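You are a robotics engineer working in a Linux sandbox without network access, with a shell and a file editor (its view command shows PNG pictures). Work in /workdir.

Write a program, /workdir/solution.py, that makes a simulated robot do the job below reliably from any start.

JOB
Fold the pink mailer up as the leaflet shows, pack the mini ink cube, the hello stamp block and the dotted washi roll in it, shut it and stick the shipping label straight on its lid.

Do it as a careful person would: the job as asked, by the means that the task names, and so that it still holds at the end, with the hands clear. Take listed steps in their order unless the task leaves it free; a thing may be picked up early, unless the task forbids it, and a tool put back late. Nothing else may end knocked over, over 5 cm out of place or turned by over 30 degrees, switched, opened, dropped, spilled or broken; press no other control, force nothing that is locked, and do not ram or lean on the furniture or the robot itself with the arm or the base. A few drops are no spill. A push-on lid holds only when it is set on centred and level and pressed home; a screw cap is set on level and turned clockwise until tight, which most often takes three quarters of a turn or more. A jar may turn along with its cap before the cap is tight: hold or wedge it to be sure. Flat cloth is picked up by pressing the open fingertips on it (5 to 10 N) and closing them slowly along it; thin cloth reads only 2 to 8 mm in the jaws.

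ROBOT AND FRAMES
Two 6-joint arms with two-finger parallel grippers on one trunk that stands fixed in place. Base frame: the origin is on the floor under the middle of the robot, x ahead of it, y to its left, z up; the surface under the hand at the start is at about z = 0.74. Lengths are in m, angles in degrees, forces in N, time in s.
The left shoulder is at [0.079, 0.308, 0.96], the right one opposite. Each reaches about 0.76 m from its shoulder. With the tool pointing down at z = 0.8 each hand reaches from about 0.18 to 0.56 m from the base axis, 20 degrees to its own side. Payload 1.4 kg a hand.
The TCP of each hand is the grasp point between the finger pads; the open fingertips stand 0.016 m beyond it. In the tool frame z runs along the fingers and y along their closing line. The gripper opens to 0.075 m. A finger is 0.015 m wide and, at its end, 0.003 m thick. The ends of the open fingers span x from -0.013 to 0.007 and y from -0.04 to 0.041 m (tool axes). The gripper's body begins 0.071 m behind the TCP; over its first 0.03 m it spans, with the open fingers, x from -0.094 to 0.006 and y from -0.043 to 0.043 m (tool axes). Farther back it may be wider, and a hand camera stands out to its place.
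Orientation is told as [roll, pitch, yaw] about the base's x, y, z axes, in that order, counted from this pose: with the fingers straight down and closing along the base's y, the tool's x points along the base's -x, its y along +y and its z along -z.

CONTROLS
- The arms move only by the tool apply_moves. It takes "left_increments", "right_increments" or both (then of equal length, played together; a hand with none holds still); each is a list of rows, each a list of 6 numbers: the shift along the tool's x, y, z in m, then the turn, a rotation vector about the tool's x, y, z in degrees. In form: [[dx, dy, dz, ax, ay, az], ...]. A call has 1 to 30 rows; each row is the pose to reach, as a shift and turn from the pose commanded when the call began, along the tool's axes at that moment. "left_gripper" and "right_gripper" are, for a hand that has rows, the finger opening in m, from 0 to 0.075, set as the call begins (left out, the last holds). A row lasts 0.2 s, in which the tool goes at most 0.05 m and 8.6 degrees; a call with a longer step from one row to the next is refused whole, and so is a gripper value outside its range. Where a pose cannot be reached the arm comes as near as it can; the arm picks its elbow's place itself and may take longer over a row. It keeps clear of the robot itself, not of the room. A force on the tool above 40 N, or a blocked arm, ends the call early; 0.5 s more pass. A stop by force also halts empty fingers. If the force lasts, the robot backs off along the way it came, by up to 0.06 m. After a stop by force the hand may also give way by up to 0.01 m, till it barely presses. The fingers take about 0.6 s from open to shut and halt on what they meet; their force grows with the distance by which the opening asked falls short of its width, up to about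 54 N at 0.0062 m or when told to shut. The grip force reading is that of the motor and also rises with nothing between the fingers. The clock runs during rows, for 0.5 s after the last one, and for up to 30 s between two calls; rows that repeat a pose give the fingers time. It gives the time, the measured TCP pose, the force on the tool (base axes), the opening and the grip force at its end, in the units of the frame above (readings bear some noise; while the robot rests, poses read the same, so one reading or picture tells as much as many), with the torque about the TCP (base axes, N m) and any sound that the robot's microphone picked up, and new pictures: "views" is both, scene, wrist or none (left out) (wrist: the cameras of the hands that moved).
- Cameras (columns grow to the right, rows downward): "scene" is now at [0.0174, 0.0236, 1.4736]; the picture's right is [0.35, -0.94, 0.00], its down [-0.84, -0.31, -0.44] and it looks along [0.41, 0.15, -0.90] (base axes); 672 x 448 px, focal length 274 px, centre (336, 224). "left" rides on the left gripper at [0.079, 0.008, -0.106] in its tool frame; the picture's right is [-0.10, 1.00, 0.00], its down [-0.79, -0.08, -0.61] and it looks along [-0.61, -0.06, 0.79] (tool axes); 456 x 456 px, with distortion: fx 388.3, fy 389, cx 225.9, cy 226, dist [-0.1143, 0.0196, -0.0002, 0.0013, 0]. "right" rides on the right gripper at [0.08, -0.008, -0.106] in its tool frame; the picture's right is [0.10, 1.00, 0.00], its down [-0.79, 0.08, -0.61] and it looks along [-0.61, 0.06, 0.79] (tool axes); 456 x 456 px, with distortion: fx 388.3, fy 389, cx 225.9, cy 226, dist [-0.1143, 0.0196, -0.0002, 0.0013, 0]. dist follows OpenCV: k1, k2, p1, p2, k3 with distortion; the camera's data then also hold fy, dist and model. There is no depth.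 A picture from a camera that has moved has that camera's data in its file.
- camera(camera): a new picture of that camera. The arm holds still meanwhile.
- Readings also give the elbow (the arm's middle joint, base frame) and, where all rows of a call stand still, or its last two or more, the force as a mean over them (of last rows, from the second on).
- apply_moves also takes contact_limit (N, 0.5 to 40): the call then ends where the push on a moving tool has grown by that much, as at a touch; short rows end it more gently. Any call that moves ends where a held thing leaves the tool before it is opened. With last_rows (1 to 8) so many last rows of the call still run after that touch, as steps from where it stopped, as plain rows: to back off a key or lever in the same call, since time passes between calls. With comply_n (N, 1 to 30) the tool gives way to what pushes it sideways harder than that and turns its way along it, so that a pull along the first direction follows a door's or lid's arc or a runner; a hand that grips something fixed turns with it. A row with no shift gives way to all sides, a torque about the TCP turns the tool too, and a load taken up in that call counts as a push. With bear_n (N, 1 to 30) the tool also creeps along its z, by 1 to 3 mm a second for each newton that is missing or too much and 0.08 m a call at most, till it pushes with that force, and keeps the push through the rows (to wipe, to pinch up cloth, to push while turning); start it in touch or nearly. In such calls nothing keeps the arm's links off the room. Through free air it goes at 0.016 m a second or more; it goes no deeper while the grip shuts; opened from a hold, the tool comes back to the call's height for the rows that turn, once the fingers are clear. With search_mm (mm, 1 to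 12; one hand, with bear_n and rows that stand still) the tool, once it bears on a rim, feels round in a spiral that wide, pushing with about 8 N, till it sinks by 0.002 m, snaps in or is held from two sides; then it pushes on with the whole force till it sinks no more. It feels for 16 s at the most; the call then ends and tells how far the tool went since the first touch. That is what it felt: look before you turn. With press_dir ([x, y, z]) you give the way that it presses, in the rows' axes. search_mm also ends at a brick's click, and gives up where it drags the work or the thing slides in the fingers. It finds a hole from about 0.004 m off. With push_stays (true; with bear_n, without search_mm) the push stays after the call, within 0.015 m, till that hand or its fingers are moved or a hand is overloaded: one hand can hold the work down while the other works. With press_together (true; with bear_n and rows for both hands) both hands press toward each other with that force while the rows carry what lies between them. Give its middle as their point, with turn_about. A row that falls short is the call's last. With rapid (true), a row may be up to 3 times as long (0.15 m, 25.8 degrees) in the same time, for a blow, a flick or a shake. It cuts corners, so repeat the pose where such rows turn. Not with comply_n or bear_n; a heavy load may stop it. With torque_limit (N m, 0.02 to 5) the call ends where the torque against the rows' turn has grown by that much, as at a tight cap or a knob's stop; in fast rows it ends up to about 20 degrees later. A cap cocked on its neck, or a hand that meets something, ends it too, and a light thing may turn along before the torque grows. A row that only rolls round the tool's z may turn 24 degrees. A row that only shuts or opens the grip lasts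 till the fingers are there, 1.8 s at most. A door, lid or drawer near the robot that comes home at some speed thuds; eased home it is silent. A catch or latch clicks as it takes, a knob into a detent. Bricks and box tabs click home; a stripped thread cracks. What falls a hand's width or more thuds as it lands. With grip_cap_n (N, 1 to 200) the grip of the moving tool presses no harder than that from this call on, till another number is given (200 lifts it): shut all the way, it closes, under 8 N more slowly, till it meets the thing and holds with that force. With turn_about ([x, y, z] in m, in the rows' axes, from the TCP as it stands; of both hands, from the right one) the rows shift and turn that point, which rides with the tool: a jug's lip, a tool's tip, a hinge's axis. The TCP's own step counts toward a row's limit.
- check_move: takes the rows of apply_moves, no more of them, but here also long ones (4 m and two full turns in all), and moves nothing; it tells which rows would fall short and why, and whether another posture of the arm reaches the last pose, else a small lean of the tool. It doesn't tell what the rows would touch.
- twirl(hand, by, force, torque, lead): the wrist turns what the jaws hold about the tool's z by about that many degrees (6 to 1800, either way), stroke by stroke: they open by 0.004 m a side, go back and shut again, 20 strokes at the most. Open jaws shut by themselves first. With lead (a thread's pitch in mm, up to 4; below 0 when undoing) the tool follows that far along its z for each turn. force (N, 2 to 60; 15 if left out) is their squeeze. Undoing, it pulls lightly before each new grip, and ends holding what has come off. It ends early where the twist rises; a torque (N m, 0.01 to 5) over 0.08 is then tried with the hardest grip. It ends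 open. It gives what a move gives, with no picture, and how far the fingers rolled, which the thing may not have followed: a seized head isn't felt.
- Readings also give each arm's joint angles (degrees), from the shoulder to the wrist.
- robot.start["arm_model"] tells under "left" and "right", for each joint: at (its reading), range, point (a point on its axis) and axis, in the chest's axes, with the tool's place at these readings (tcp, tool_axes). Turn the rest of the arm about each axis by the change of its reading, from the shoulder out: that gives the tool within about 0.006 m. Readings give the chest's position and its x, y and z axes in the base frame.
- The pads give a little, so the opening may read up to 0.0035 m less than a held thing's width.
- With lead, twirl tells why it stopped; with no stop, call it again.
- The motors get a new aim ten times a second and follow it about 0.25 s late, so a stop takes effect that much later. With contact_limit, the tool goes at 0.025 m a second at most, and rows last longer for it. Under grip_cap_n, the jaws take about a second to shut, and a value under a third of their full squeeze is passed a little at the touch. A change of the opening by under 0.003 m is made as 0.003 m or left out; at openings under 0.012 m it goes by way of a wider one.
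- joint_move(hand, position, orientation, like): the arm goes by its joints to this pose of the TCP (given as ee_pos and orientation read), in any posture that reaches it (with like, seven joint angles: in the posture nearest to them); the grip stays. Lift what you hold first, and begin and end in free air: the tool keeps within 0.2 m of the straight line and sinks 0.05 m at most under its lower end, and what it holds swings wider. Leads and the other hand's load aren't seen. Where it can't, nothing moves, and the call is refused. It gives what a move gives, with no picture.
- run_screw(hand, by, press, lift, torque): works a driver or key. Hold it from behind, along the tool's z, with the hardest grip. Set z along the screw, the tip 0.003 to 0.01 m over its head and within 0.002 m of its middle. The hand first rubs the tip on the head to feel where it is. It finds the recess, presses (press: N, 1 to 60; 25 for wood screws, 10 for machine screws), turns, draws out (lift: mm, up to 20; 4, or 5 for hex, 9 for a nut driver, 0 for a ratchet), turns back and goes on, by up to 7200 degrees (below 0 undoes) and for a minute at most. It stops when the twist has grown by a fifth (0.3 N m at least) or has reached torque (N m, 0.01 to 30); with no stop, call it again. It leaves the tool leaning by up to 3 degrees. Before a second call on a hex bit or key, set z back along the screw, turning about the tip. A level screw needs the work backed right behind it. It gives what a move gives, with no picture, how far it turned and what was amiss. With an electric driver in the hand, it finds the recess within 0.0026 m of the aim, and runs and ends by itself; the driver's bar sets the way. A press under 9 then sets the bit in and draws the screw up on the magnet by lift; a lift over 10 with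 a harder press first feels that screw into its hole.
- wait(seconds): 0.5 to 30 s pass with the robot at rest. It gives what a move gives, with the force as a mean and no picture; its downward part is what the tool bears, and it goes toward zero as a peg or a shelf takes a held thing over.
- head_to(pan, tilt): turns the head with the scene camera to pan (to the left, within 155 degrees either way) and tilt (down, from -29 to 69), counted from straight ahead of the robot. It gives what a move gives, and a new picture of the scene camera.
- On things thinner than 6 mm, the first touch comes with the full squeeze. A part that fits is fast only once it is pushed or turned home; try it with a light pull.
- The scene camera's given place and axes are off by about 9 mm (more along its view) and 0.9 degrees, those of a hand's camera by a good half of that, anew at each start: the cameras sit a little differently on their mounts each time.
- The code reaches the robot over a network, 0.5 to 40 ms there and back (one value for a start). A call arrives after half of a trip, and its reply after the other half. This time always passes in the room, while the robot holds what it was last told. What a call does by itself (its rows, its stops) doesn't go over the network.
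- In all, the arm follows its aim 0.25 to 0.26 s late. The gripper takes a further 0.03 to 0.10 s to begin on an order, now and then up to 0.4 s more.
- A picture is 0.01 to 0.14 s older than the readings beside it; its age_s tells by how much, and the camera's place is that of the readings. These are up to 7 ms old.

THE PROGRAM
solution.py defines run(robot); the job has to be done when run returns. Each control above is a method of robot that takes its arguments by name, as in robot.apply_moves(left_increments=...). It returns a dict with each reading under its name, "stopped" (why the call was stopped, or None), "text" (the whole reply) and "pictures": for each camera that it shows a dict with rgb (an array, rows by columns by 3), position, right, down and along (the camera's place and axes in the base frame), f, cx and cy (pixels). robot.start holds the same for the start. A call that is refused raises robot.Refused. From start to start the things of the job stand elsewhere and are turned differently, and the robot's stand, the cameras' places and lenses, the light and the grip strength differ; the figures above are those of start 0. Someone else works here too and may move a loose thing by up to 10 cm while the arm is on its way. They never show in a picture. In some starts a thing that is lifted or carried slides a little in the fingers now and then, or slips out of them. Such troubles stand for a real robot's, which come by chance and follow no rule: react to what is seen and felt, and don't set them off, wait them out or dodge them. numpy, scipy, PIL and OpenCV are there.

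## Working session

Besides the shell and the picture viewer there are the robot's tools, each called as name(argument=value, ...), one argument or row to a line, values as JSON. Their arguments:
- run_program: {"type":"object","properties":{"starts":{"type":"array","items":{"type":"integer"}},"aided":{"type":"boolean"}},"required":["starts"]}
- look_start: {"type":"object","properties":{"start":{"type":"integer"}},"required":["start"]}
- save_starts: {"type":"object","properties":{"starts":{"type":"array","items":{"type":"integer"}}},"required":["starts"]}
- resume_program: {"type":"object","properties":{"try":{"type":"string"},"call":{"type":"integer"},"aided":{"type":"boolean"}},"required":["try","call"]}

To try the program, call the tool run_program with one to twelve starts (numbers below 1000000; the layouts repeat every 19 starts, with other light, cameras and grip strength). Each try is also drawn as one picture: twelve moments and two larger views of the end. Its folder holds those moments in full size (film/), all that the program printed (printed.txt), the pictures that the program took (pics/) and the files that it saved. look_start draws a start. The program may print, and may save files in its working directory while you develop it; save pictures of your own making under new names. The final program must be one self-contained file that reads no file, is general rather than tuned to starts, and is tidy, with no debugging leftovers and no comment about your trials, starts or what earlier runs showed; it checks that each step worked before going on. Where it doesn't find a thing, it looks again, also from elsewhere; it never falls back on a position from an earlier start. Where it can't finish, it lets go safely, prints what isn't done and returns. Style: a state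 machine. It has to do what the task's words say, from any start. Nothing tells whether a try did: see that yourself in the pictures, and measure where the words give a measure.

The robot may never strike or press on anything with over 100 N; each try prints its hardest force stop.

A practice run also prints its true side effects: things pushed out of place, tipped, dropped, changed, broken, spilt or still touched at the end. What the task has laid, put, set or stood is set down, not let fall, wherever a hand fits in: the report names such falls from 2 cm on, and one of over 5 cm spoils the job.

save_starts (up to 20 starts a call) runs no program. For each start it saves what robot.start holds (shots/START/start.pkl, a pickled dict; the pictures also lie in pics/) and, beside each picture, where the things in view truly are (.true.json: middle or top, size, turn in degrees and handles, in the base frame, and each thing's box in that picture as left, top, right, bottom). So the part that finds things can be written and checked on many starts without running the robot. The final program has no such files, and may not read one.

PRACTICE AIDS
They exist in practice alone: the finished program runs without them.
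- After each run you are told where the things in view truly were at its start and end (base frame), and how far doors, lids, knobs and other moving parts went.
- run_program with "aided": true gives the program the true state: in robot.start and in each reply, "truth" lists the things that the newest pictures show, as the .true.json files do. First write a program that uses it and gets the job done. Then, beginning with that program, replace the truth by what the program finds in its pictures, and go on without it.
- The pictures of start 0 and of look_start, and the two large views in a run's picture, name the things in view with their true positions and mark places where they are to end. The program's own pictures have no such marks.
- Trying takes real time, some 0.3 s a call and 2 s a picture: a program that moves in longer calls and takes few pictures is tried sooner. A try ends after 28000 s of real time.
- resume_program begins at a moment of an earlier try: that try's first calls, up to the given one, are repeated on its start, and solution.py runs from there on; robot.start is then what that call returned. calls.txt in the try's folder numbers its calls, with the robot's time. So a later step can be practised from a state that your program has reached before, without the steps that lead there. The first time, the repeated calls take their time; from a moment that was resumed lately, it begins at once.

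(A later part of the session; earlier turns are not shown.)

```bash
cd /workdir && mkdir -p old && cp -r src dev old/ && python - <<'E'
import re
p='src/10_geometry.py'; s=open(p).read()
s=s.replace('''import re

import cv2''','''"""Folds a card mailer, packs three things in it, shuts it and labels it."""
import functools
import itertools
import re

import cv2''').replace('from scipy.spatial.transform','from scipy.spatial import ConvexHull\nfrom scipy.spatial.transform')
s=s.replace('''def vec(*values):''','''def require(condition, complaint):
    if not condition:
        raise Trouble(complaint)


def vec(*values):''')
s=s.replace('''def to_world(position):''','''def lying(x, y, yaw, z=0.0):
    return frame((x, y, z), turn(yaw * EZ))


def plan_of(pose):
    """x, y and yaw of a level pose."""
    return vec(pose[0, 3], pose[1, 3], atan2(pose[1, 0], pose[0, 0]))


def lattice(*axes):
    return np.stack(np.meshgrid(*axes, indexing="ij"), axis=-1).reshape(-1, len(axes)).astype(float)


def between(value, *rows):
    """Interpolates in a table whose first column is the argument."""
    table = np.array(rows, float)
    return [np.interp(value, table[:, 0], column) for column in table.T[1:]]


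def stance(point, camera_side, *leans, at=(0, 0, 0)):
    """A hand pose with the tool's point `at` on a point: fingers down and camera to a compass side,
    then the wrist leant by each (angle, compass side) in turn."""
    rotation = turn((camera_side + 180) * EZ) @ DOWN
    for lean, towards in leans:
        rotation = turn(lean * vec(-sin(towards), cos(towards), 0)) @ rotation
    return frame(point, rotation) @ frame(-vec(*at))


def to_world(position):''')
open(p,'w').write(s)

p='src/20_mailer.py'; s=open(p).read()
s=s.replace('''        return np.array(rows)

''','''        return np.array(rows)

    def face(self, step=9.0):
        """Points spread over the panel."""
        low, high = self.outline.min(axis=0), self.outline.max(axis=0)
        points = lattice(*(np.linspace(a + 1, b - 1, int((b - a) / step) + 2) for a, b in zip(low, high)))
        points = points[self.covers(points)]
        return np.c_[points, np.full(len(points), CARD / 2)]

''')
s=s.replace('''RIMS = {name: panel.rim() for name, panel in PANELS.items()}
''','''RIMS = {name: panel.rim() for name, panel in PANELS.items()}
FACES = {name: panel.face() for name, panel in PANELS.items()}
''')
s=s.replace('''def first_hit(''','''def card_points(poses, names=PANELS):
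    return np.vstack([place(poses[name], FACES[name]) for name in names])


def on(panel, point, **angles):
    """Where a point of the flat blank is in the mailer's frame when creases are bent as named."""
    return place(folded(np.eye(4), {name.replace("_", " "): angle for name, angle in angles.items()})[panel], point)


def first_hit(''')
open(p,'w').write(s)

p='src/30_vision.py'; s=open(p).read()
a=s.index('def arm_lumps'); b=s.index('# ------',a)
s=s[:a]+'''def arm_drums(hand, chain):
    """Ends and radius of the arm's motors and tubes."""
    p, across = chain.points, chain.axes[2]
    outward = SIDE[hand] * chain.axes[4]
    knuckle = p[2] + 60 * turn(-(90 - FOREARM_BEND) * across) @ chain.ways[2]
    return [(p[4] + 30 * outward, p[4] + 102 * outward, 33), (p[3] + 10 * outward, p[4] + 10 * outward, 42),
            (p[3] - 45 * across, p[3] + 45 * across, 36), (knuckle, p[3], 40),
            (knuckle - 52 * across, knuckle + 52 * across, 42), (p[2] - 52 * across, p[2] + 52 * across, 42),
            (p[1], p[2], 48)]


def arm_lumps(hand, chain, gap):
    return hand_lumps(hand, chain.pose, gap) + [drum(*part) for part in arm_drums(hand, chain)]


def skin(lumps, step):
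    """Points spread over the faces of convex lumps."""
    clouds = []
    for lump in lumps:
        count = int(norm(np.ptp(lump, axis=0)) / step) + 1
        shares = lattice(range(count + 1), range(count + 1)) / count
        shares = np.c_[shares, 1 - shares.sum(axis=1)]
        clouds.append((shares[shares[:, 2] > -1e-9] @ lump[ConvexHull(lump).simplices]).reshape(-1, 3))
    points = np.vstack(clouds)
    return points[np.unique((points / (0.7 * step)).round(), axis=0, return_index=True)[1]]


@functools.cache
def hand_shape(hand, gap):
    """The planes that bound the hand's lumps, where each lump's planes begin, and the lumps' corners."""
    lumps = hand_lumps(hand, np.eye(4), gap)
    planes = [np.unique(ConvexHull(lump).equations.round(5), axis=0) for lump in lumps]
    return np.vstack(planes), np.cumsum([0] + [len(part) for part in planes[:-1]]), np.vstack(lumps)


def clearance(hand, chain, gap, points):
    """About how far the hand and the forearm are from the nearest of the points and from the mat."""
    planes, firsts, corners = hand_shape(hand, round(gap))
    points = points[norm(points - chain.points[4]) < 260]
    local = place(inverse(chain.pose), points)
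    local = local[(np.abs(local - (0, 0, -105)) < (130, 100, 140)).all(axis=1)]
    gaps = np.maximum.reduceat(local @ planes[:, :3].T + planes[:, 3], firsts, axis=1)
    least = min(gaps.min(initial=30), place(chain.pose, corners)[:, 2].min() + 3)
    for a, b, radius in arm_drums(hand, chain)[:4]:
        along = (points - a) @ unit(b - a)
        beside = norm(points - a - np.outer(along, unit(b - a))) - radius
        least = np.maximum(np.maximum(-along, along - norm(b - a)), beside).min(initial=least)
    return least


'''+s[b:]
s=s.replace('''    return np.array([(x, y, z) for x in xs for y in ys for z in zs], float)
''','''@@''').replace('''def block(xs, ys, zs):
@@

''','').replace('block(','lattice(')
s=s.replace('''    def mask_of(self''','''    def tinted(self, name):
        """1 where the picture shows the named colour, else 0."""
        hue, richness, value = cv2.split(cv2.cvtColor(self.colours(0.7), cv2.COLOR_RGB2HSV))
        if name == "white":
            return np.float32((richness < 0.12) & (value > 150))
        if name == "black":
            return np.float32(value < 100) * (1 - self.tinted("green"))
        middle, spread, least = TINTS[name]
        return np.float32((np.abs(wrap(hue - middle)) < spread) & (richness > least) & (value > 35))

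    def read(self, image, points):
        """An image's values at world points; 0 outside the picture."""
        pixels = self.project(points)
        return sample(image, pixels) * self.inside(pixels)

    def mask_of(self''')
s=s.replace('''class View:''','''TINTS = {  # hue, how far it may be off, least saturation
    "green": (146, 26, 0.18), "pink": (352, 20, 0.12), "teal": (179, 13, 0.42), "tan": (42, 17, 0.16),
    "purple": (274, 26, 0.18),
}


class View:''')
open(p,'w').write(s)

p='src/40_tracker.py'; s=open(p).read()
s=s.replace('block(','lattice(')
s=s.replace('''        self.cover[index, index] += np.square([shift, shift, twist])
''','''        self.cover[index, index] += np.square([shift, shift, twist])
        index = np.arange(CREASE_AT, len(self.state))
        self.cover[index, index] += np.where(np.abs(self.state[index]) > 5, 3.0, 0.5) ** 2
''')
s=s.replace('''    def find_edges(self''','''    def evidence(self, view, tint="pink"):
        """1 where the picture shows the colour, -1 where it shows another, 0 where the robot is in the way."""
        return (2 * view.tinted(tint) - 1) * (1 - self.robot_mask(view))

    def misfit(self, view):
        """The share of the mailer in sight that the picture does not show where it is believed to be."""
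        seen = view.read(cv2.dilate(self.evidence(view), np.ones((3, 3))), card_points(self.panels()))
        return (seen < -0.5).sum() / max((np.abs(seen) > 0.5).sum(), 1)

    def find_box(self, view, guess, reach, twist):
        """Searches widely for where the mailer, folded as it is, covers the most pink."""
        points, image = card_points(folded(np.eye(4), self.angles))[::7], self.evidence(view)
        for shift, angle, blur in ((16, 10, 3), (5, 3, 1.2), (1.5, 1, 0.8)):
            soft = cv2.GaussianBlur(image, (0, 0), blur)
            guess = best_plan(lambda plans: view.read(soft, spread_out(points, plans)).sum(axis=1),
                              guess, reach, shift, twist, angle)
            reach, twist = shift, angle
        self.put_box(*guess, 5, 3)

    def find_angle(self, views, crease):
        """Searches all of a crease's range for where its panels account best for the pink in the pictures."""
        moved = [name for name in PANELS if crease in lineage(name)]
        others = [place(pose, np.c_[PANELS[name].outline, np.ones(len(PANELS[name].outline))])
                  for name, pose in self.panels().items() if name not in moved]
        angles = np.arange(-6.0, 130.0, 2.0)
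        points = np.array([card_points(folded(self.box, {**self.angles, crease: angle}), moved) for angle in angles])
        score = -np.abs(angles - self.angles[crease]) / 400
        for view in views:
            image = np.minimum(self.evidence(view), 1.0 - view.mask_of(others, 1))
            score += view.read(image, points).mean(axis=1)
        self.expect(crease, angles[score.argmax()], 5)

    def find_edges(self''')
open(p,'w').write(s)
E
cat > src/35_things.py <<'E'
# ---------------------------------------------------------------------------------------------
# The other things, and finding them

MAT = vec(210, 400)  # half its depth and width


def spread_out(points, plans):
    """The points of a thing for each (x, y, yaw) of it."""
    flat = np.outer(np.exp(1j * np.radians(plans[:, 2])), points[:, 0] + 1j * points[:, 1])
    heights = np.broadcast_to(points[:, 2], flat.shape)
    return np.stack([flat.real + plans[:, :1], flat.imag + plans[:, 1:2], heights], axis=-1)


def best_plan(score, guess, reach, shift, twist, angle):
    """The best (x, y, yaw) within reach and twist of a guess, in steps of shift and angle."""
    shifts = np.arange(-np.ceil(reach / shift), np.ceil(reach / shift) + 1) * shift
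    plans = guess + lattice(shifts, shifts, np.arange(-np.ceil(twist / angle), np.ceil(twist / angle) + 1) * angle)
    return plans[np.concatenate([score(part) for part in np.array_split(plans, len(plans) // 1000 + 1)]).argmax()]


def border(half, grow, height, count=12):
    """Points round a rectangle, each moved outward by grow."""
    run = np.linspace(-0.85, 0.85, count)
    return np.vstack([lattice(run * half[0], vec(1, -1) * (half[1] + grow), [height]),
                      lattice(vec(1, -1) * (half[0] + grow), run * half[1], [height])])


def find_mat(view, image):
    """The mat's pose, x away from the robot, from the evidence of green in a picture; or None."""
    ground = lattice(range(0, 800, 10), range(-700, 700, 10), [0])
    green = ground[view.read(image, ground) > 0.5]
    if len(green) < 500:
        return None
    guess, reach, twist = vec(*np.median(green, axis=0)), 200, 80
    for shift, angle in ((25, 5), (6, 1), (1.5, 0.3)):
        inner, outer = (np.vstack([border(MAT, sign * k * shift, 0, 20) for k in (1, 2)]) for sign in (-1, 1))
        guess = best_plan(lambda plans: (view.read(image, spread_out(inner, plans))
                                         - view.read(image, spread_out(outer, plans))).sum(axis=1),
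                          guess, reach, shift, twist, angle)
        reach, twist = shift, angle
    return lying(*guess)


class Thing:
    """A thing with a flat top of one colour. Its pose lies under its middle, x along its length."""

    def __init__(self, name, tint, size, symmetry):
        self.name, self.tint, self.symmetry = name, tint, symmetry
        self.half, self.height = vec(*size[:2]) / 2, size[2]
        self.radius = self.half[0] if symmetry < 90 else norm(self.half)
        self.pose = None

    def outline(self, grow, height):
        if self.symmetry >= 90:
            return border(self.half, grow, height)
        angles = np.arange(0, 360, 7.5)
        return np.c_[(self.radius + grow) * cos(angles), (self.radius + grow) * sin(angles), np.full(48, height)]

    def points(self):
        return place(self.pose, np.vstack([self.outline(grow, self.height - drop)[::2]
                                           for grow, drop in ((1, 0), (1, 10), (-10, 0))]))

    def spot(self, view, hidden, mat, level):
        """Roughly where on the mat the picture shows a patch of the thing's colour, or None."""
        xs, ys = (np.arange(-half - 10, half + 10, 2.0) for half in MAT)
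        points = place(mat, lattice(xs, ys, [level + self.height])).reshape(len(xs), len(ys), 3)
        share = cv2.GaussianBlur(view.read(view.tinted(self.tint) * (1 - hidden), points), (0, 0), self.half[1] / 3,
                                 borderType=cv2.BORDER_CONSTANT)
        around = cv2.blur(view.read(view.tinted("black") if self.tint == "white" else
                                    view.tinted("green") + view.tinted("pink"), points), (60, 60))
        share *= np.clip(around / 0.4, 0, 1) ** 2
        return points.reshape(-1, 3)[share.argmax()] if share.max() > (0.45 if self.tint == "white" else 0.12) else None

    def find(self, view, hidden, mat, level=0.0):
        """Fits the outline of the thing's top to a picture. Tells whether it is there."""
        spot = self.spot(view, hidden, mat, level)
        if spot is None:
            return False
        red, green, _ = cv2.split(np.sqrt(view.colours(0.8)))
        pixel, shown = norm(spot - view.pose[:3, 3]) / view.focal[0], 1.0 - hidden

        def contrast(plans, width):
            inner, outer = (spread_out(self.outline(sign * width, spot[2]), plans) for sign in (-1, 1))
            steps = [view.read(image, inner) - view.read(image, outer) for image in (red, green)]
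            return np.tanh(np.hypot(*steps) / 5) * view.read(shown, inner) * view.read(shown, outer)

        plan, reach, twist = vec(*spot[:2], plan_of(mat)[2]), self.radius * 0.6, self.symmetry / 2
        for shift, angle in ((2.0, 5.0), (0.6, 1.5), (0.2, 0.4)):
            plan = best_plan(lambda plans: contrast(plans, max(shift, pixel)).sum(axis=1), plan, reach, shift, twist, angle)
            reach, twist = shift, angle
        found = (contrast(plan[None], 1.5 * max(1.0, pixel)) > 0.2).mean() > 0.6
        if found:
            self.pose = lying(*plan, level)
        return found


class Item(Thing):
    """A thing to pack, with its place in the mailer and the hand's lean that gets it there past the lid."""

    def __init__(self, name, tint, size, symmetry, berth, lean):
        super().__init__(name, tint, size, symmetry)
        self.berth, self.lean = frame((*berth, CARD)), lean

    def grasp(self, side, lean):
        """The hand's pose in the item's frame, across its width."""
        return lying(0, 0, side) @ stance((3, 0, 3 + 6 * abs(sin(lean))), 180, (lean, 180))


E
cat > src/45_room.py <<'E'
E
dev/build.py lib; cat > tmp/f1.py <<'E'
from lib import *
from lay import LAY
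for s in range(19):
    S=pickle.load(open(f'shots/{s}/start.pkl','rb')); tr=Tracker(); t0=time.time()
    mk=lambda c:View(c,S['pictures'][c],{h:read_joints(S,h) for h in HANDS},{h:0 for h in HANDS},{h:75 for h in HANDS})
    v=mk('scene'); mat=find_mat(v,tr.evidence(v,'green')); L=LAY[s]
    e=lambda p,n,per=360:(lambda d:vec(d[0],d[1],wrap(d[2],per)).round().astype(int))(plan_of(p)-L[n]) if n in L else plan_of(p).round()
    tr.find_box(v,plan_of(mat),200,180); out=f'{s} mat{e(mat,"green project mat")} box{e(tr.box,"pink mailer")} {tr.misfit(v):.2f}'
    for t in(Thing('mini ink cube','teal',(42,42,18),90),Thing('hello stamp block','tan',(52,34,19),180),Thing('dotted washi roll','purple',(41,41,17),15),Thing('shipping label','white',(75,50,75),180)):
        out+=f' {t.tint}'+(str(e(t.pose,t.name,min(90,t.symmetry) if t.symmetry>20 else 1)) if t.find(v,tr.robot_mask(v),mat) else '-')
    print(re.sub(r' +',' ',out),'%.1fs'%(time.time()-t0))
E
dev/py tmp/f1.py
```

```text
0 mat[ 23 -10 0] box[ 3 -10 0] 0.00 teal[10 3 -2] tan[ 9 0 -2] purple[7 5 0] white[ -2 -13 -1] 3.0s
1 mat[-8 -2 -2] box[-9 2 -2] 0.00 teal[-9 -2 -2] tan[-6 -2 -2] purple[0 0 0] white[-19 9 0] 2.9s
2 mat[408. 107. 0.] box[ 7 13 0] 0.01 teal- tan[ 6 13 0] purple[9 9 0] white[ 9 16 0] 2.7s
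3 mat[-9 23 -1] box[-10 19 -2] 0.00 teal[-6 24 -1] tan[-6 24 -1] purple[-6 23 0] white[-9 15 0] 2.9s
4 mat[30 18 2] box[12 15 -1] 0.00 teal- tan[15 18 2] purple[20 20 0] white[16 0 1] 2.8s
5 mat[406. -34. 0.] box[12 -4 0] 0.00 teal[11 -2 1] tan[10 -4 -2] purple[ 9 -3 0] white[11 -5 1] 3.0s
6 mat[-12 -6 1] box[-4 -5 -1] 0.00 teal[-15 -5 0] tan[-14 -6 -2] purple[-12 -1 0] white[-1 -7 1] 2.9s
7 mat[322. 24. -1.] box[-6 3 0] 0.00 teal- tan[-6 4 0] purple[-6 4 0] white[-5 -2 1] 2.7s
8 mat[407. -16. 1.] box[ 7 -2 1] 0.00 teal- tan- purple- white[13 -1 1] 2.4s
9 mat[ 7 -1 -1] box[ 8 4 -1] 0.00 teal[10 7 -1] tan[18 0 -4] purple[6 7 0] white[ 3 -4 -1] 2.9s
10 mat[ 262. -267. -45.] box[14 4 0] 0.00 teal- tan- purple[13 3 0] white- 2.1s
11 mat[396. 16. -2.] box[ 2 8 -1] 0.00 teal[1 9 0] tan[-1 11 1] purple[ 1 10 0] white[1 9 0] 2.9s
12 mat[431. 128. -2.] box[15 8 -2] 0.00 teal[17 8 -1] tan- purple[18 7 0] white[8 7 0] 2.7s
13 mat[204 168 6] box[ 56 -60 123] 0.09 teal- tan- purple[ 2 -17 0] white- 1.7s
14 mat[-9 0 -1] box[-4 2 -1] 0.00 teal[-4 6 -2] tan- purple- white[-13 -4 -1] 2.3s
15 mat[-2 -4 0] box[8 4 1] 0.02 teal[ 7 -1 -1] tan[4 0 1] purple- white[ 6 11 0] 2.9s
16 mat[ -4 -17 0] box[ -2 -12 -1] 0.01 teal[ -3 -12 0] tan[ -3 -12 1] purple[ -1 -12 0] white[ -1 -18 1] 2.8s
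17 mat[ 48 -12 0] box[14 -6 0] 0.00 teal[14 -8 1] tan[12 -7 -2] purple[12 -7 0] white[10 0 2] 2.6s
18 mat[-1 -7 1] box[ 2 -2 0] 0.00 teal[-2 -3 0] tan[-2 -3 1] purple[-2 -5 0] white[ 3 -2 1] 2.6s
```

```bash
cd /workdir && python - <<'E'
p='src/35_things.py'; s=open(p).read()
s=s.replace('''(view.read(image, spread_out(inner, plans))
                                         - view.read(image, spread_out(outer, plans))).sum(axis=1),''','''np.minimum(view.read(image, spread_out(inner, plans)),
                                                   -view.read(image, spread_out(outer, plans))).sum(axis=1),''')
open(p,'w').write(s)
p='src/40_tracker.py'; s=open(p).read()
s=s.replace("[::7], self.evidence(view)","[::7], np.minimum(self.evidence(view), 0.5)")
open(p,'w').write(s)
E
rm src/45_room.py
cat > src/55_hand.py <<'E'
# ---------------------------------------------------------------------------------------------
# Keeping clear of the room

FEEDER = ((-16, 106), (-60, 60), (0, 74))  # in the label's frame
LEAFLET_FOOT, LEAFLET_SLOPE = 235.0, 0.535  # it leans back behind the mat
PARKED = {hand: stance((270, 450 * SIDE[hand], 200), 180) for hand in HANDS}


class Room:
    """Where things are, and whether an arm can go among them."""

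    def __init__(self, body):
        self.body, self.tracker = body, body.tracker
        self.mat = None
        self.label = Thing("shipping label", "white", (75, 50, 75), 180)
        self.items = [Item("washi roll", "purple", (41, 41, 17), 15, (25, 6), 45),
                      Item("ink cube", "teal", (42, 42, 18), 90, (-20, 28), 26),
                      Item("stamp block", "tan", (52, 34, 19), 180, (-15, -33), 28)]
        self.fixed = skin([lattice(*BASE_PLATE)], 20)

    def furnish(self):
        """Takes note of the leaflet and whatever else stands behind the mat, and of the label's feeder."""
        lumps = [lattice(*BASE_PLATE), place(self.mat, lattice((280, 282), (-520, 520), (0, 110))),
                 place(self.mat, [(LEAFLET_FOOT + LEAFLET_SLOPE * (z + 9) + x, y, z)
                                  for x, y, z in lattice((0, 2), (-215, 215), (0, 258))])]
        if self.label.pose is not None:
            lumps.append(place(self.label.pose, lattice(*FEEDER)))
        self.fixed = skin(lumps, 16)

    def obstacles(self, hand, but=None):
        """Points on everything except one thing and the hand's own arm."""
        other = OTHER[hand]
        arm = arm_lumps(other, self.body.chain(other, self.body.joints(other)), self.body.gap(other))
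        things = [thing.points() for thing in (*self.items, self.label) if thing.pose is not None and thing is not but]
        return np.vstack([self.fixed, card_points(self.tracker.panels()), skin(arm[:-3], 20), *things])

    def room_at(self, hand, joints, gap, points, enough=-np.inf):
        """The least clearance over a list of joint angles; the search ends once it is not enough."""
        least = np.inf
        for q in joints:
            least = min(least, clearance(hand, self.body.chain(hand, q), gap, points))
            if least < enough:
                break
        return least

    def allows(self, hand, poses, gap, points, margin=5.0):
        """Whether the hand reaches the poses and keeps a margin from the points there."""
        if min(solve_arm(hand, pose)[1] for pose in poses) < 0:
            return False
        joints, spare = zip(*(self.body.joints_for(hand, pose) for pose in poses))
        return min(spare) > 4 and self.room_at(hand, joints, gap, points, margin) >= margin

    def travel(self, hand, pose, gap):
        """Takes a free hand to a pose by the first of several ways that keeps clear of everything."""
        start, points = self.body.goal(hand), self.obstacles(hand)
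        ways = [[start, pose]]
        for rise, aside in ((20, 0), (60, 0), (20, 60), (60, 60), (110, 0), (110, 70), (40, 140), (110, 140), (180, 70)):
            shifts = [vec(0, aside * SIDE[hand], max(start[2, 3], pose[2, 3]) + rise - end[2, 3]) for end in (start, pose)]
            first, last = shifted(start, shifts[0]), shifted(pose, shifts[1])
            ways += [[start, last, pose], [start, first, pose], [start, first, last, pose]]
        ways += [[start, shifted(start, 50 * EZ), PARKED[hand], shifted(pose, vec(0, aside * SIDE[hand], 70)), pose]
                 for aside in (0, 70)]
        ends = [self.body.joints_for(hand, end)[0] for end in (start, pose)]
        wanted, best, chosen = min(14.0, self.room_at(hand, ends, gap, points)) - 2, -np.inf, None
        for way in ways:
            joints, spare = zip(*(self.body.joints_for(hand, stop) for stop in way))
            if min(spare[1:]) >= 1 and best < wanted:
                path = np.vstack([np.linspace(a, b, int(np.abs((a - b) * (2, 2, 2, 1, 1, 0.7)).max() / 4) + 3)[1:]
                                  for a, b in zip(joints, joints[1:])])
                room = self.room_at(hand, path, gap, points, best)
                if room > best:
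                    best, chosen = room, way
        require(best > min(wanted, 4) - 3, f"the {hand} hand finds no free way")
        for stop in chosen[1:]:
            self.body.swing({hand: stop}, {hand: gap})

    def vantage(self, hand, target, camera_side, lean, towards, distance):
        """Brings a hand's camera to look at a point, if there is room for that. Returns the picture or None."""
        rotation = stance(target, SIDE[hand] * camera_side, (lean, SIDE[hand] * towards))
        pose = rotation @ frame(-place(CAMERA_MOUNT[hand], distance * EZ))
        if not self.allows(hand, [pose], OPEN, self.obstacles(hand), 24):
            return None
        self.travel(hand, pose, OPEN)
        return self.body.view(hand)


class Hand:
    """A hand at work on the mailer. Poses and pushes are told in the mailer's frame as for the left hand;
    the right hand mirrors them."""

    def __init__(self, name, room):
        self.name, self.room, self.body, self.tracker = name, room, room.body, room.tracker
        self.mirror = np.diag([1.0, SIDE[name], 1.0, 1.0])
        self.holds = None

    def axes(self):
        return (self.tracker.box @ self.mirror)[:3, :3]

    def world(self, pose):
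        return self.tracker.box @ self.mirror @ pose @ self.mirror

    def local(self, pose):
        return self.mirror @ inverse(self.tracker.box) @ pose @ self.mirror

    def here(self):
        return self.local(self.body.goal(self.name))

    def actual(self):
        return self.local(self.body.pose(self.name))

    def gap(self):
        return self.body.gap(self.name)

    def travel(self, pose, gap=0):
        self.let_go()
        self.room.travel(self.name, self.world(pose), gap)

    def go(self, *poses, push=(0, 0, 0), **options):
        self.body.move(self.name, *map(self.world, poses), push=np.array(push, float) @ self.axes().T, **options)

    def by(self, *shift, **options):
        self.go(shifted(self.here(), vec(*shift)), **options)

    def stroke(self, poses, pushes, speed=60.0):
        """Goes through poses, each with its own push."""
        last, was = self.here(), self.body.arms[self.name].push @ self.axes()
        rows, forces = [], []
        for pose, push in zip(poses, np.array(pushes, float)):
            steps = in_steps({self.name: [last, pose]}, speed * ROW_TIME, 6)[self.name]
            rows += steps
            forces += list(np.linspace(was, push, len(steps) + 1)[1:])
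            last, was = pose, push
        self.go(*rows, push=forces, speed=1.5 * speed)

    def settle(self):
        self.body.settle(self.name)

    def pinch(self, force):
        self.body.grip(self.name, 0, grip_cap_n=force)

    def dwell(self, seconds):
        self.body.note(self.body.robot.wait(seconds=seconds))

    def let_go(self):
        """Ends a hold and lifts the hand off."""
        if self.holds:
            pinching, self.holds = self.holds == "pinch", None
            self.go(self.here())
            if pinching:
                self.go(self.here(), gap=30, grip_cap_n=200)
            self.by(0, 0, 45 if pinching else 20)
            self.body.arms[self.name].in_step = False

    def stand_by(self):
        """Waits beside the mailer, with the camera on it."""
        self.travel(stance((0, 200, 125), 90, (14, 90)), OPEN)


E
```

```text
(no output)
```

```bash
cd /workdir && cat > src/58_strokes.py <<'E'
# ---------------------------------------------------------------------------------------------
# Holding the mailer still

def hold_floor(hand):
    press_on(hand, "floor", stance((0, 42, 3), 90, (35, 90)), 56, 22)


def hold_side_flap(hand):
    press_on(hand, "side flap", stance((-5, 150, 3), 90, (38, 90)), OPEN, 14)


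def hold_wall_top(hand):
    press_on(hand, "wall top", stance((-15, 80, 56.5), 180, (45, 90)), 0, 20)


def press_on(hand, part, pose, gap, force):
    if hand.holds != part:
        hand.approach(shifted(pose, 22 * EZ), gap)
        hand.go(shifted(pose, 5 * EZ), speed=40)
        hand.settle()
        hand.holds = part
        hand.go(pose, speed=20, push=-2 * EZ)
        hand.go(pose, push=-force * EZ)


def on_front_wall(y, z):
    return stance((-HALF_DEPTH, y, z), 90, (42, 90), at=(6, 0, 0))


def hold_front_wall(hand, y):
    if hand.holds != "pinch":
        hand.approach(on_front_wall(y, 80), 34)
        hand.go(on_front_wall(y, 27))
        hand.settle()
        pinch_wall(hand)


def pinch_wall(hand):
    hand.holds = "pinch"
    hand.pinch(30)
    require(0.5 < hand.gap() < 9, "the front wall is not in the fingers")
    hand.go(hand.here(), push=-14 * EZ)


# ---------------------------------------------------------------------------------------------
# Folding. A crease keeps a good half of its greatest bend, so most are bent well past their place.
# Card that lies flat is first raised by friction, with a fingertip pressed against its edge.

def polar(angle):
    return vec(cos(angle), sin(angle))


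def pry_lid(hand, force):
    """Raises the lid and the back wall a little by the tuck flap's side edge."""
    def pose(angle, out=0, up=0):
        point = (HALF_DEPTH + 163 * cos(angle), 67.4 + out, 163 * sin(angle) + up)
        return stance(point, 180, (max(25, angle), 180), (6, 90), at=(6, 30, 0))

    def push(angle, inward, onward):
        return -onward * sin(angle), -inward, onward * cos(angle)

    hand.approach(pose(0, 8, 20), 60)
    hand.go(pose(0, 7, 1), speed=40)
    hand.go(pose(0, 3), speed=20, push=push(0, 0.5, -1))
    hand.go(pose(0), push=push(0, force, -0.7))
    up, down = range(4, 49, 4), range(44, 19, -4)
    hand.go(*map(pose, up), push=[push(angle, force, 1) for angle in up])
    hand.dwell(1.5)
    hand.go(*map(pose, down), pose(20, 10), push=[push(angle, force * (angle - 20) / 28, 0) for angle in down])
    hand.go(pose(20, 20, 40))


def behind_lid(angle, radius=120, y=103, off=0):
    lean, depth, towards = between(angle, (20, 56, 8, 115), (55, 55, 5, 97), (85, 54, 1, 88), (125, 40, 0, 86))
    return stance(on("lid", (HALF_DEPTH + radius, y, -depth - off), back=angle), 180, (lean, towards), at=(6, 0, 0))


def get_behind_lid(hand):
    """Slips the shut fingers under the raised lid's wing. Returns the back wall's angle that they are at."""
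    angle = max(8.0, hand.tracker.angles["back"] - 8)
    hand.approach(shifted(behind_lid(angle), vec(0, 32, 6)))
    hand.go(shifted(behind_lid(angle), 22 * EY), behind_lid(angle))
    return angle


def swing_lid(hand, top):
    """Swings the back wall up to an angle and lets it spring back."""
    start = get_behind_lid(hand)
    hand.go(*map(behind_lid, np.linspace(start, top, 10)), speed=70)
    hand.go(*map(behind_lid, np.linspace(top, max(start, top / 3), 6)), speed=90)
    hand.by(0, 35, 10)


def bend_back_wall_over(hand, top, force):
    def near_crease(angle):
        return behind_lid(angle, 44, 40, max(0, 140 - angle) / 2)

    hand.go(*map(behind_lid, np.linspace(get_behind_lid(hand), 135, 12)), speed=70)
    hand.go(behind_lid(135, 100, 45, 2), near_crease(135))
    hand.go(near_crease(top), speed=20, push=(-0.4 * force * sin(top), 0, force * cos(top)))
    hand.dwell(8)
    hand.go(*map(near_crease, range(140, 79, -10)))
    hand.by(8, 110, 0)
    hand.by(0, 0, 20)


def bend_far(hand, pose, push, start, way_in):
    """Leads a small panel from its angle to 160 degrees, holds it there and lets it spring back."""
    hand.approach(shifted(pose(start - 20), way_in))
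    hand.go(shifted(pose(start - 20), 18 * EY), pose(start - 20))
    angles = np.linspace(start - 10, 160, int((170 - start) / 10) + 1)
    hand.go(*map(pose, angles), push=[push(angle) for angle in angles])
    hand.dwell(8)
    hand.go(*map(pose, range(150, 59, -10)))


def tuck_back_ear(hand):
    back = hand.tracker.angles["back"]

    def pose(ear):
        lean, towards, height, sag = between(
            ear, (0, 42, 66, 10, 0), (22, 48, 70, 10, 0), (45, 50, 74, 12, 0), (68, 55, 90, 17, 0), (85, 60, 102, 22, 0),
            (92, 54, 135, 27, 0), (105, 45, 155, 27, 0), (130, 45, 164, 26, 6), (160, 45, 184, 25, 8))
        point = on("left back ear", (HALF_DEPTH + height, EAR_HINGE + 38, -6), back=back - sag, left_back_ear=ear)
        return stance(point, 170, (lean, towards))

    bend_far(hand, pose, lambda ear: (*(-1.2 * polar(ear)), 0), hand.angle("back ear"), (0, 35, 30))
    hand.by(-10, 50, 40)


def tuck_front_ear(hand):
    def pose(ear):
        lean, towards, height = between(ear, (-20, 36, 118, 12), (60, 42, 110, 12), (110, 48, 90, 16), (160, 50, 80, 20))
        point = (-HALF_DEPTH - height, EAR_HINGE + 38, -3 - 4 * abs(sin(ear)))
        return stance(on("left front ear", point, front=89, left_front_ear=ear), 90, (lean, towards))

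    bend_far(hand, pose, lambda ear: (*(1.2 * polar(-ear)), 0), hand.angle("front ear") - 2, (0, 25, 40))
    hand.by(0, 50, 40)


def fold_wing(hand):
    def pose(wing):
        lean, towards = between(wing, (0, 52, 76), (50, 56, 80), (90, 58, 105), (120, 58, 135), (160, 58, 165))
        sway = 6 * cos(wing) * np.clip(wing / 15, 0, 1)
        point = on("left wing", (LID_HINGE + 47, WING_HINGE + 37, -6), back=90, lid=sway, left_wing=wing)
        return stance(point, 170, (lean, towards))

    bend_far(hand, pose, lambda wing: (*(-2.2 * (wing > 0) * polar(wing)), 0), hand.angle("wing") - 5, (-20, 60, 10))
    hand.by(-10, 50, 10)


def at_flat_ear(angle, radius=47, up=0, tilt=-2):
    return stance((-72, EAR_HINGE + radius * cos(angle), radius * sin(angle) + up), 180, (tilt, 90), at=(0, -1.8, 0))


def pry_front_ear(hand, force):
    hand.approach(at_flat_ear(0, 56, 30))
    hand.go(at_flat_ear(0, 55, 10))
    hand.go(at_flat_ear(0, 54, 1), speed=40)
    hand.go(at_flat_ear(0, 50), speed=20, push=(0, -0.5, -1))
    hand.go(at_flat_ear(0), push=(0, -force, -0.7))
    angles = range(10, 71, 10)
    pushes = [(0, *(0.5 * polar(a + 90) - np.interp(a, (30, 70), (force, 2)) * polar(a))) for a in angles]
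    hand.stroke(map(at_flat_ear, angles), pushes, 42)
    hand.go(at_flat_ear(60, 60), at_flat_ear(30, 62))


def stand_front_ear(hand):
    hand.go(*(at_flat_ear(*spot, tilt=15) for spot in ((5, 52), (5, 42), (25, 34))),
            *(at_flat_ear(angle, 32, tilt=10) for angle in range(45, 151, 15)), push=(0, -0.5, 0))
    hand.dwell(8)
    hand.go(*(at_flat_ear(angle, 32, tilt=10) for angle in range(135, 59, -15)))
    hand.by(0, 5, 35)


def lift_front_wall(hand):
    """Bends the front wall up, using its standing ear as a handle."""
    def pose(front, up=0):
        point = on("left front ear", (-82, 120, CARD / 2), front=front, left_front_ear=90)
        return stance(point + up * EZ, 180, (front / 4, 0), at=(0, 0, -6))

    start = hand.tracker.angles["front"]
    hand.approach(pose(start, 30), 34)
    hand.go(pose(start))
    hand.settle()
    hand.holds = "pinch"
    hand.pinch(6)
    angles = np.arange(start + 3, 80, 5)
    hand.stroke(map(pose, angles), [5 * vec(sin(angle + 52), 0, cos(angle + 52)) for angle in angles], 30)
    hand.stroke(map(pose, (68, 58, 48)), np.zeros((3, 3)), 40)
    hand.let_go()


def raise_front_wall(hand):
    """Pushes the half raised front wall upright with one finger and takes hold of it."""
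    def pose(front):
        return stance(on("front", (-104.3, 45, 0), front=front) - 20 * EZ, 90, (42, 90), at=(6, -17, 0))

    angles = np.linspace(max(30, hand.tracker.angles["front"]), 90, 8)
    hand.approach(shifted(pose(angles[0]), vec(-20, 0, 45)), 34)
    hand.go(shifted(pose(angles[0]), vec(-28, 0, 0)))
    hand.stroke(map(pose, angles), [2.5 * vec(sin(angle), 0, cos(angle)) for angle in angles], 40)
    hand.go(shifted(on_front_wall(45, 22), vec(4, 0, 8)), gap=10, speed=25)
    hand.go(on_front_wall(45, 22), speed=30)
    pinch_wall(hand)


def on_side_flap(outer, top, inner, reach):
    """y and z of a point on the back of the side flap's last panel."""
    return (vec(HALF_WIDTH, CARD / 2) + WALL * polar(outer) + (INNER_HINGE - TOP_HINGE) * polar(outer + top)
            + reach * polar(outer + top + inner) + 1.8 * polar(outer + top + inner - 90))


def at_side_flap(spot, tilt=-2, gap=50):
    """The inner of the open fingers' tips at (y, z)."""
    lean = np.interp(spot[0], (120, 165), (22, 0))
    return stance((-28, *spot), 180, (lean, 180), (tilt, 90), at=(6, -gap / 2 - 1, 0))


def curl_side_flap(hand, force):
    """Raises the side flap's end, after easing its creases out of the way they lay."""
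    def seat(push):
        hand.go(at_side_flap((202, 4)), at_side_flap((200, 1)), speed=50)
        hand.go(at_side_flap((196, 0.5)), speed=20, push=(0, -0.5, -1))
        hand.go(at_side_flap((195, 0.5)), push=(0, -push, -1))

    def pose(angle, radius=57):
        return at_side_flap(vec(138, 0.3) + radius * polar(angle))

    hand.approach(at_side_flap((206, 40)), 50)
    hand.go(at_side_flap((204, 10)))
    seat(force - 1)
    hand.go(pose(13), speed=20, push=(0, 1 - force, 0))
    hand.go(*[pose(13, 58)] * 5, pose(13, 64), push=[(0, -push, 0) for push in (2, 1.3, 0.8, 0.4, 0, 0)])
    seat(force)
    angles = range(5, 76, 5)
    pushes = [(0, *(0.5 * polar(min(a, 42) + 90) - np.interp(a, (30, 60, 75), (force + 1, 4, 2.5)) * polar(min(a, 42))))
              for a in angles]
    hand.stroke(map(pose, angles), pushes)
    hand.go(at_side_flap((175, 45)), at_side_flap((202, 40)))


def raise_side_wall(hand):
    """Stands the outer wall up and brings the rest of the flap over its top."""
    poses, pushes = [], []
    for outer, top, inner in ((0, 30, 5), (0, 38, 8), (3, 42, 10), (10, 48, 11), (20, 50, 11), (30, 50, 11), (40, 52, 11),
                              (50, 54, 12), (60, 58, 12), (70, 62, 13), (78, 66, 13), (84, 72, 13)):
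        tilt, slope = np.interp(outer, (40, 80), (10, 0)), outer + top + inner
        tip, edge = on_side_flap(outer, top, inner, 31), on_side_flap(outer, top, inner, 52)
        poses.append(at_side_flap(tip if slope > 101 - tilt else edge - 21 * polar(101 - tilt), tilt))
        lever = (tip if slope > 91 else edge) - (HALF_WIDTH, CARD / 2)
        pushes.append((0, *force_for(lever, lever - WALL * polar(outer), (80, 65))))
    hand.go(at_side_flap((200, 12), 10))
    hand.stroke(poses, pushes, 45)


def force_for(first_lever, second_lever, moments):
    """The force in a plane that has given moments about two creases."""
    return np.linalg.solve([(-lever[1], lever[0]) for lever in (first_lever, second_lever)], moments)


def roll_side_wall(hand, first=0):
    """Leads the inner wall down over the ears and squeezes it home, so that its tab drops into the slot."""
    for top, inner, gap, reach, lift, grip in (
            (78, 35, 50, 31, -3, 30), (85, 52, 38, 33, -3, 30), (90, 62, 31, 37, -2, 30), (90, 68, 27, 40, -1, 30),
            (90, 84, 13, 43, 1.5, 45), (90, 90, 10, 45, -7, 45), (90, 90, 0, 45, -7, 30))[first:]:
        pose = at_side_flap(on_side_flap(89, top, inner, reach), gap=max(gap, 9))
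        hand.go(pose, push=(0, 0.5, lift), gap=gap, grip_cap_n=grip)
    hand.go(hand.here())
    hand.go(hand.here(), gap=30)
    hand.by(0, 0, 65)
    hand.body.arms[hand.name].in_step = False


def fold_tuck_flap(hand):
    def pose(flap, out=0):
        bent = folded(np.eye(4), {"back": 90, "lid": -10 * min(1.0, flap / 60), "flap": flap})["flap"]
        upright = folded(np.eye(4), {"back": 90})["flap"]
        return bent @ inverse(upright) @ stance((HALF_DEPTH, 46 + out, 168), 90, (55, 90), at=(6, 0, 0))

    start = max(0.0, hand.tracker.angles["flap"])
    hand.approach(pose(start, 55), 40)
    hand.go(pose(start))
    hand.settle()
    hand.holds = "pinch"
    hand.pinch(25)
    hand.go(*map(pose, np.arange(start + 5, 87, 5)))
    hand.dwell(6)
    hand.go(*map(pose, range(80, 44, -5)))
    hand.go(hand.here(), gap=36)
    hand.holds = None
    hand.go(pose(45, 55))
    hand.body.arms[hand.name].in_step = False


def over_lid(point, lean, finger):
    return stance(point, 90, (28, 90), (lean, 180), at=(6, finger, 0))


def steer_lid(hand):
    """Brings the lid down with the fingers apart: one tip bends the flap in behind the front wall, the other
    bears on the lid."""
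    poses, pushes, gap = [], [], 36
    for lid, flap, *moments in ((0, 48, 0, 0), (2, 55, 40, 20), (5, 65, 100, 70), (7, 80, 130, 130), (7, 98, 120, 150),
                                (15, 98, 170, 150), (25, 98, 170, 150), (35, 100, 170, 150), (45, 104, 170, 150),
                                (50, 108, 170, 155), (56, 108, 170, 160), (62, 108, 170, 160), (68, 108, 170, 160),
                                (74, 105, 170, 150)):
        point = on("flap", (FLAP_HINGE + 27, 0, 0), back=90, lid=lid, flap=flap)
        poses.append(over_lid(point, np.interp(lid, (20, 60), (22, 38)), -gap / 2))
        hinges = [on("lid", (x, 0, CARD / 2), back=90, lid=lid) for x in (LID_HINGE, FLAP_HINGE)]
        forward, up = force_for(*((point - hinge)[::2] for hinge in hinges), moments)
        pushes.append((forward, 0, up))
    hand.approach(shifted(poses[0], vec(0, 90, 25)), gap)
    hand.go(shifted(poses[0], vec(6, 0, 14)))
    hand.settle()
    hand.stroke(poses, pushes, 35)
    radius = norm(place(hand.here(), (6, gap / 2, 0)) - hinges[0])

    def on_lid(lid, finger):
        return over_lid(on("lid", (LID_HINGE + radius, 0, 0), back=90, lid=lid), 15, finger)

    hand.go(on_lid(76, gap / 2), push=-3 * EZ)
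    hand.go(on_lid(76, 26), gap=52, push=-3 * EZ)
    for lid, force in ((83, 4), (90, 4), (90, 8), (90, 14)):
        hand.go(on_lid(lid, 26), push=-force * EZ, speed=30)
    hand.dwell(5)
    hand.go(hand.here())
    hand.by(0, 0, 40)


E
python - <<'E'
p='/workdir/src/55_hand.py'; s=open(p).read()
s=s.replace('''        return self.body.view(hand)

''','''        return self.body.view(hand)

    def sees(self, thing, view):
        if view is None or not thing.find(view, self.tracker.robot_mask(view), self.mat):
            return False
        if PANELS["floor"].covers(place(inverse(self.tracker.box), [thing.pose[:3, 3]]))[0]:
            thing.find(view, self.tracker.robot_mask(view), self.mat, CARD)
        return True

    def search(self, thing):
        """Finds a thing with the scene camera, or else by looking over the mat with the hands' cameras."""
        view = self.body.view("scene")
        if self.sees(thing, view):
            return
        for hand in HANDS:
            self.travel(hand, PARKED[hand], OPEN)
        view = self.body.view("scene")
        if self.sees(thing, view):
            return
        spots = place(self.mat, lattice((-130, 10, 150), (-320, -160, 0, 160, 320), [thing.height]))
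        hidden = view.read(cv2.blur(1 - view.tinted("green") - view.tinted("pink"), (45, 45)), spots)
        for spot in spots[np.argsort(-hidden)]:
            hand = "left" if spot[1] > 0 else "right"
            home = SIDE[hand] * atan2(*(SHOULDER[hand] - spot)[1::-1])
            views = (self.vantage(hand, spot, home + side, -18, home + side, 270) for side in (0, -90, 60))
            if self.sees(thing, next((view for view in views if view), None)):
                return
        raise Trouble(f"the {thing.name} is nowhere to be seen")

    def look(self, hands=HANDS, bent=None):
        """Fits the mailer to new pictures. bent gives the likely angles of the creases that were just worked."""
        tracker = self.tracker
        views = [self.body.view(name) for name in (*hands, "scene")]
        tracker.loosen(4, 2.5)
        for crease, angle in (bent or {}).items():
            tracker.expect(crease, angle, 6)
        known = tracker.state.copy(), tracker.cover.copy()
        for lost in (False, True):
            if lost:
                tracker.state, tracker.cover = known
                tracker.aim(views[-1])
                tracker.find_box(views[-1], plan_of(tracker.box), 130, 180 if tracker.angles["lid"] < 45 else 60)
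            for crease in bent or {}:
                tracker.find_angle(views, crease)
            if lost or tracker.misfit(views[-1]) < 0.08:
                tracker.update(views)
                if tracker.agreement()[0] > 0.6:
                    return views
        raise Trouble("the mailer does not look as expected")

''')
s=s.replace('''    def travel(self, pose, gap=0):
        self.let_go()
        self.room.travel(self.name, self.world(pose), gap)
''','''    def angle(self, crease):
        return self.tracker.angles[f"{self.name} {crease}"]

    def travel(self, pose, gap=0):
        self.let_go()
        self.room.travel(self.name, self.world(pose), gap)

    def approach(self, pose, gap=0):
        """Goes to a pose near the mailer and looks from there; follows if the mailer has been moved."""
        for _ in range(3):
            self.travel(pose, gap)
            self.room.look([self.name])
            if apart(self.here(), pose)[0] < 8:
                return
        raise Trouble("the mailer does not stay in its place")
''')
open(p,'w').write(s)
E
cat > src/60_job.py <<'E'
# ---------------------------------------------------------------------------------------------
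# Sliding the blank to where both hands can work on it

BLANK_MIDDLE = frame((38, 0, 0))
FINGER_SPOTS = np.array([(x, s * y, 0) for x, y in ((-28, 204), (-76, 135), (214, 76)) for s in (1, -1)])


def work_place(room, angles):
    """Where the mailer should lie with such folds. That is where it lies now, if it does well enough there."""
    card = card_points(folded(np.eye(4), angles))[::3]

    def worth(plans):
        x, y, yaw = plans.T
        points = place(inverse(room.mat), spread_out(card, plans))
        fingers = place(inverse(room.mat), spread_out(FINGER_SPOTS, plans))
        middle = place(inverse(room.label.pose), spread_out(BLANK_MIDDLE[None, :3, 3], plans))[:, 0]
        lacks = [(points[..., 0] - LEAFLET_SLOPE * points[..., 2]).max(axis=1) - LEAFLET_FOOT + 14,
                 (np.abs(fingers[..., :2]) - MAT).max(axis=(1, 2)) + 10,
                 245 - norm(middle - np.clip(middle, *np.transpose(FEEDER)))]
        return -(4 * np.maximum(lacks, 0).sum(axis=0) + np.maximum(2 * (348 - x), 0.6 * (x - 355)) + 3 * np.abs(yaw)
                 + 0.2 * np.abs(y - room.mat[1, 3]) + 0.5 * np.maximum(np.abs(y) - 70, 0))

    now = plan_of(room.tracker.box)
    best = best_plan(worth, vec(350, 0, 0), 160, 4, 0, 1)
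    return lying(*(now if np.diff(worth(np.array([now, best])))[0] < 18 else best))


def in_slot(slot, camera_side, tilt, y=76.7, z=0.8):
    """One tip of the open fingers in a slot of the floor, the other a little above the card."""
    finger = 30 * slot * (1 if camera_side else -1)
    return stance((0, slot * y, z + 6 * sin(tilt)), camera_side, (tilt, camera_side + 180), (6, 90 * slot), at=(0, finger, 0))


def drag(room, goal):
    """Takes the blank along by a slot, as far towards the goal as one hand can."""
    body, tracker = room.body, room.tracker
    stops = [tracker.box @ BLANK_MIDDLE, goal @ BLANK_MIDDLE]
    if apart(*stops)[1] > 25:
        stops[1:1] = [frame(stops[1][:3, 3] + (-12, 8, 0), stop[:3, :3]) for stop in stops]
    path = [stop @ inverse(BLANK_MIDDLE) for stop in stops[:1] + in_steps({"blank": stops}, 25, 12)["blank"]]
    reached, hand, hook = 1, None, None
    for name in sorted(HANDS, key=lambda name: -SIDE[name] * goal[1, 3]):
        points = room.obstacles(name)
        points = points[points[:, 2] > 6]
        for tilt, camera_side, slot in itertools.product((0, 9, 18), (180, 0), (SIDE[name], -SIDE[name])):
            pose = in_slot(slot, camera_side, tilt, z=8)
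            count = len(list(itertools.takewhile(lambda stop: room.allows(name, [stop @ pose], 60, points, 8), path)))
            if count > reached:
                reached, hand, hook = count, name, functools.partial(in_slot, slot, camera_side, tilt)
    require(hand, "no hand can take the mailer along")
    for _ in range(2):
        room.travel(hand, tracker.box @ hook(81, 25), 60)
        room.look([hand])
        if apart(body.goal(hand), tracker.box @ hook(81, 25))[0] < 8:
            break
    body.move(hand, tracker.box @ hook(81, 6), speed=40)
    body.settle(hand)
    body.move(hand, tracker.box @ hook(81, 2), push=-1.5 * EZ)
    inward = unit((tracker.box @ (hook(70) - hook(80)))[:3, 3])
    body.move(hand, tracker.box @ hook(64, 1), speed=10, push=0.7 * inward - EZ)
    aim = end = path[reached - 1]
    body.move(hand, *(stop @ hook() for stop in path[:reached]), speed=45)
    tracker.put_box(*plan_of(end), 20, 15)
    for _ in range(4):
        room.look([hand])
        lag = plan_of(end) - plan_of(tracker.box)
        lag[2] = wrap(lag[2])
        if not 1 < norm(lag / (4, 4, 1.5)) < 18:
            break
        aim = blend(tracker.box, end, 0.9) @ inverse(tracker.box) @ aim
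        body.move(hand, aim @ hook(), speed=25)
    body.move(hand, shifted(body.goal(hand), 30 * EZ))


# ---------------------------------------------------------------------------------------------
# Carrying the things to pack

GRIP_ON_ITEMS = 14.0


def gap_for(item):
    return 2 * item.half[1] + 18


def is_packed(item, box):
    return (np.abs(place(inverse(box), item.pose[:3, 3])[:2]) < (42, 66)).all()


def in_the_way(item, spot, box):
    """Whether an item at a spot lies where the card or the hands pass low during the folding."""
    local = np.abs(place(inverse(box), spot)[:2] - [(-20, 0), (100, 0)])
    return norm(np.maximum(local - [(45, 268), (215, 222)], 0)).min() < item.radius


def grasps(room, hand, item, pose, leans, points):
    """The grasps, as (side, lean), with which a hand can take or leave an item that has a pose."""
    sides = sorted(range(0, 360, item.symmetry), key=lambda side: abs(wrap(plan_of(pose)[2] + side)))
    for lean, side in itertools.product(leans, sides):
        grasp = pose @ item.grasp(side, lean)
        if room.allows(hand, [shifted(grasp, 4 * EZ), shifted(grasp, 40 * EZ)], gap_for(item), points, 8):
            yield side, lean


def way_into_box(room, hand, item, grasp):
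    """The hand's poses that bring a held item from beside the mailer to its place in it."""
    box, (x, y, _) = room.tracker.box, item.berth[:3, 3]
    beside = np.sign(place(inverse(box), item.pose[:3, 3])[1])
    stops = [(x - 6, 175 * beside, 28), (x - 6, 125 * beside, 70), (x - 6, y, 70), (x - 2, y, 26), (x, y, 23), (x, y, CARD + 4)]
    return [box @ frame(stop) @ item.grasp(0, grasp[1]) for stop in stops]


def packing_grasp(room, item, pose):
    """A hand and a grasp that can take an item with this pose straight into the mailer, or None."""
    hand = "left" if place(inverse(room.tracker.box), pose[:3, 3])[1] > 0 else "right"
    grasp = next(grasps(room, hand, item, pose, [item.lean], room.obstacles(hand, item)), None)
    return grasp and (hand, grasp)


def parking(room, item, box):
    """A hand, a grasp and a pose out of the way to which they can bring an item, best one fit to pack it from."""
    others = [thing for thing in room.items if thing is not item]
    card = card_points(room.tracker.panels())
    spots = [spot for spot in place(room.mat, lattice(range(-170, 171, 20), range(-372, 373, 12), [0]))
             if not in_the_way(item, spot + 6 * unit(box[:3, 3] - spot), box)
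             and norm(card - spot).min() > item.radius + 15
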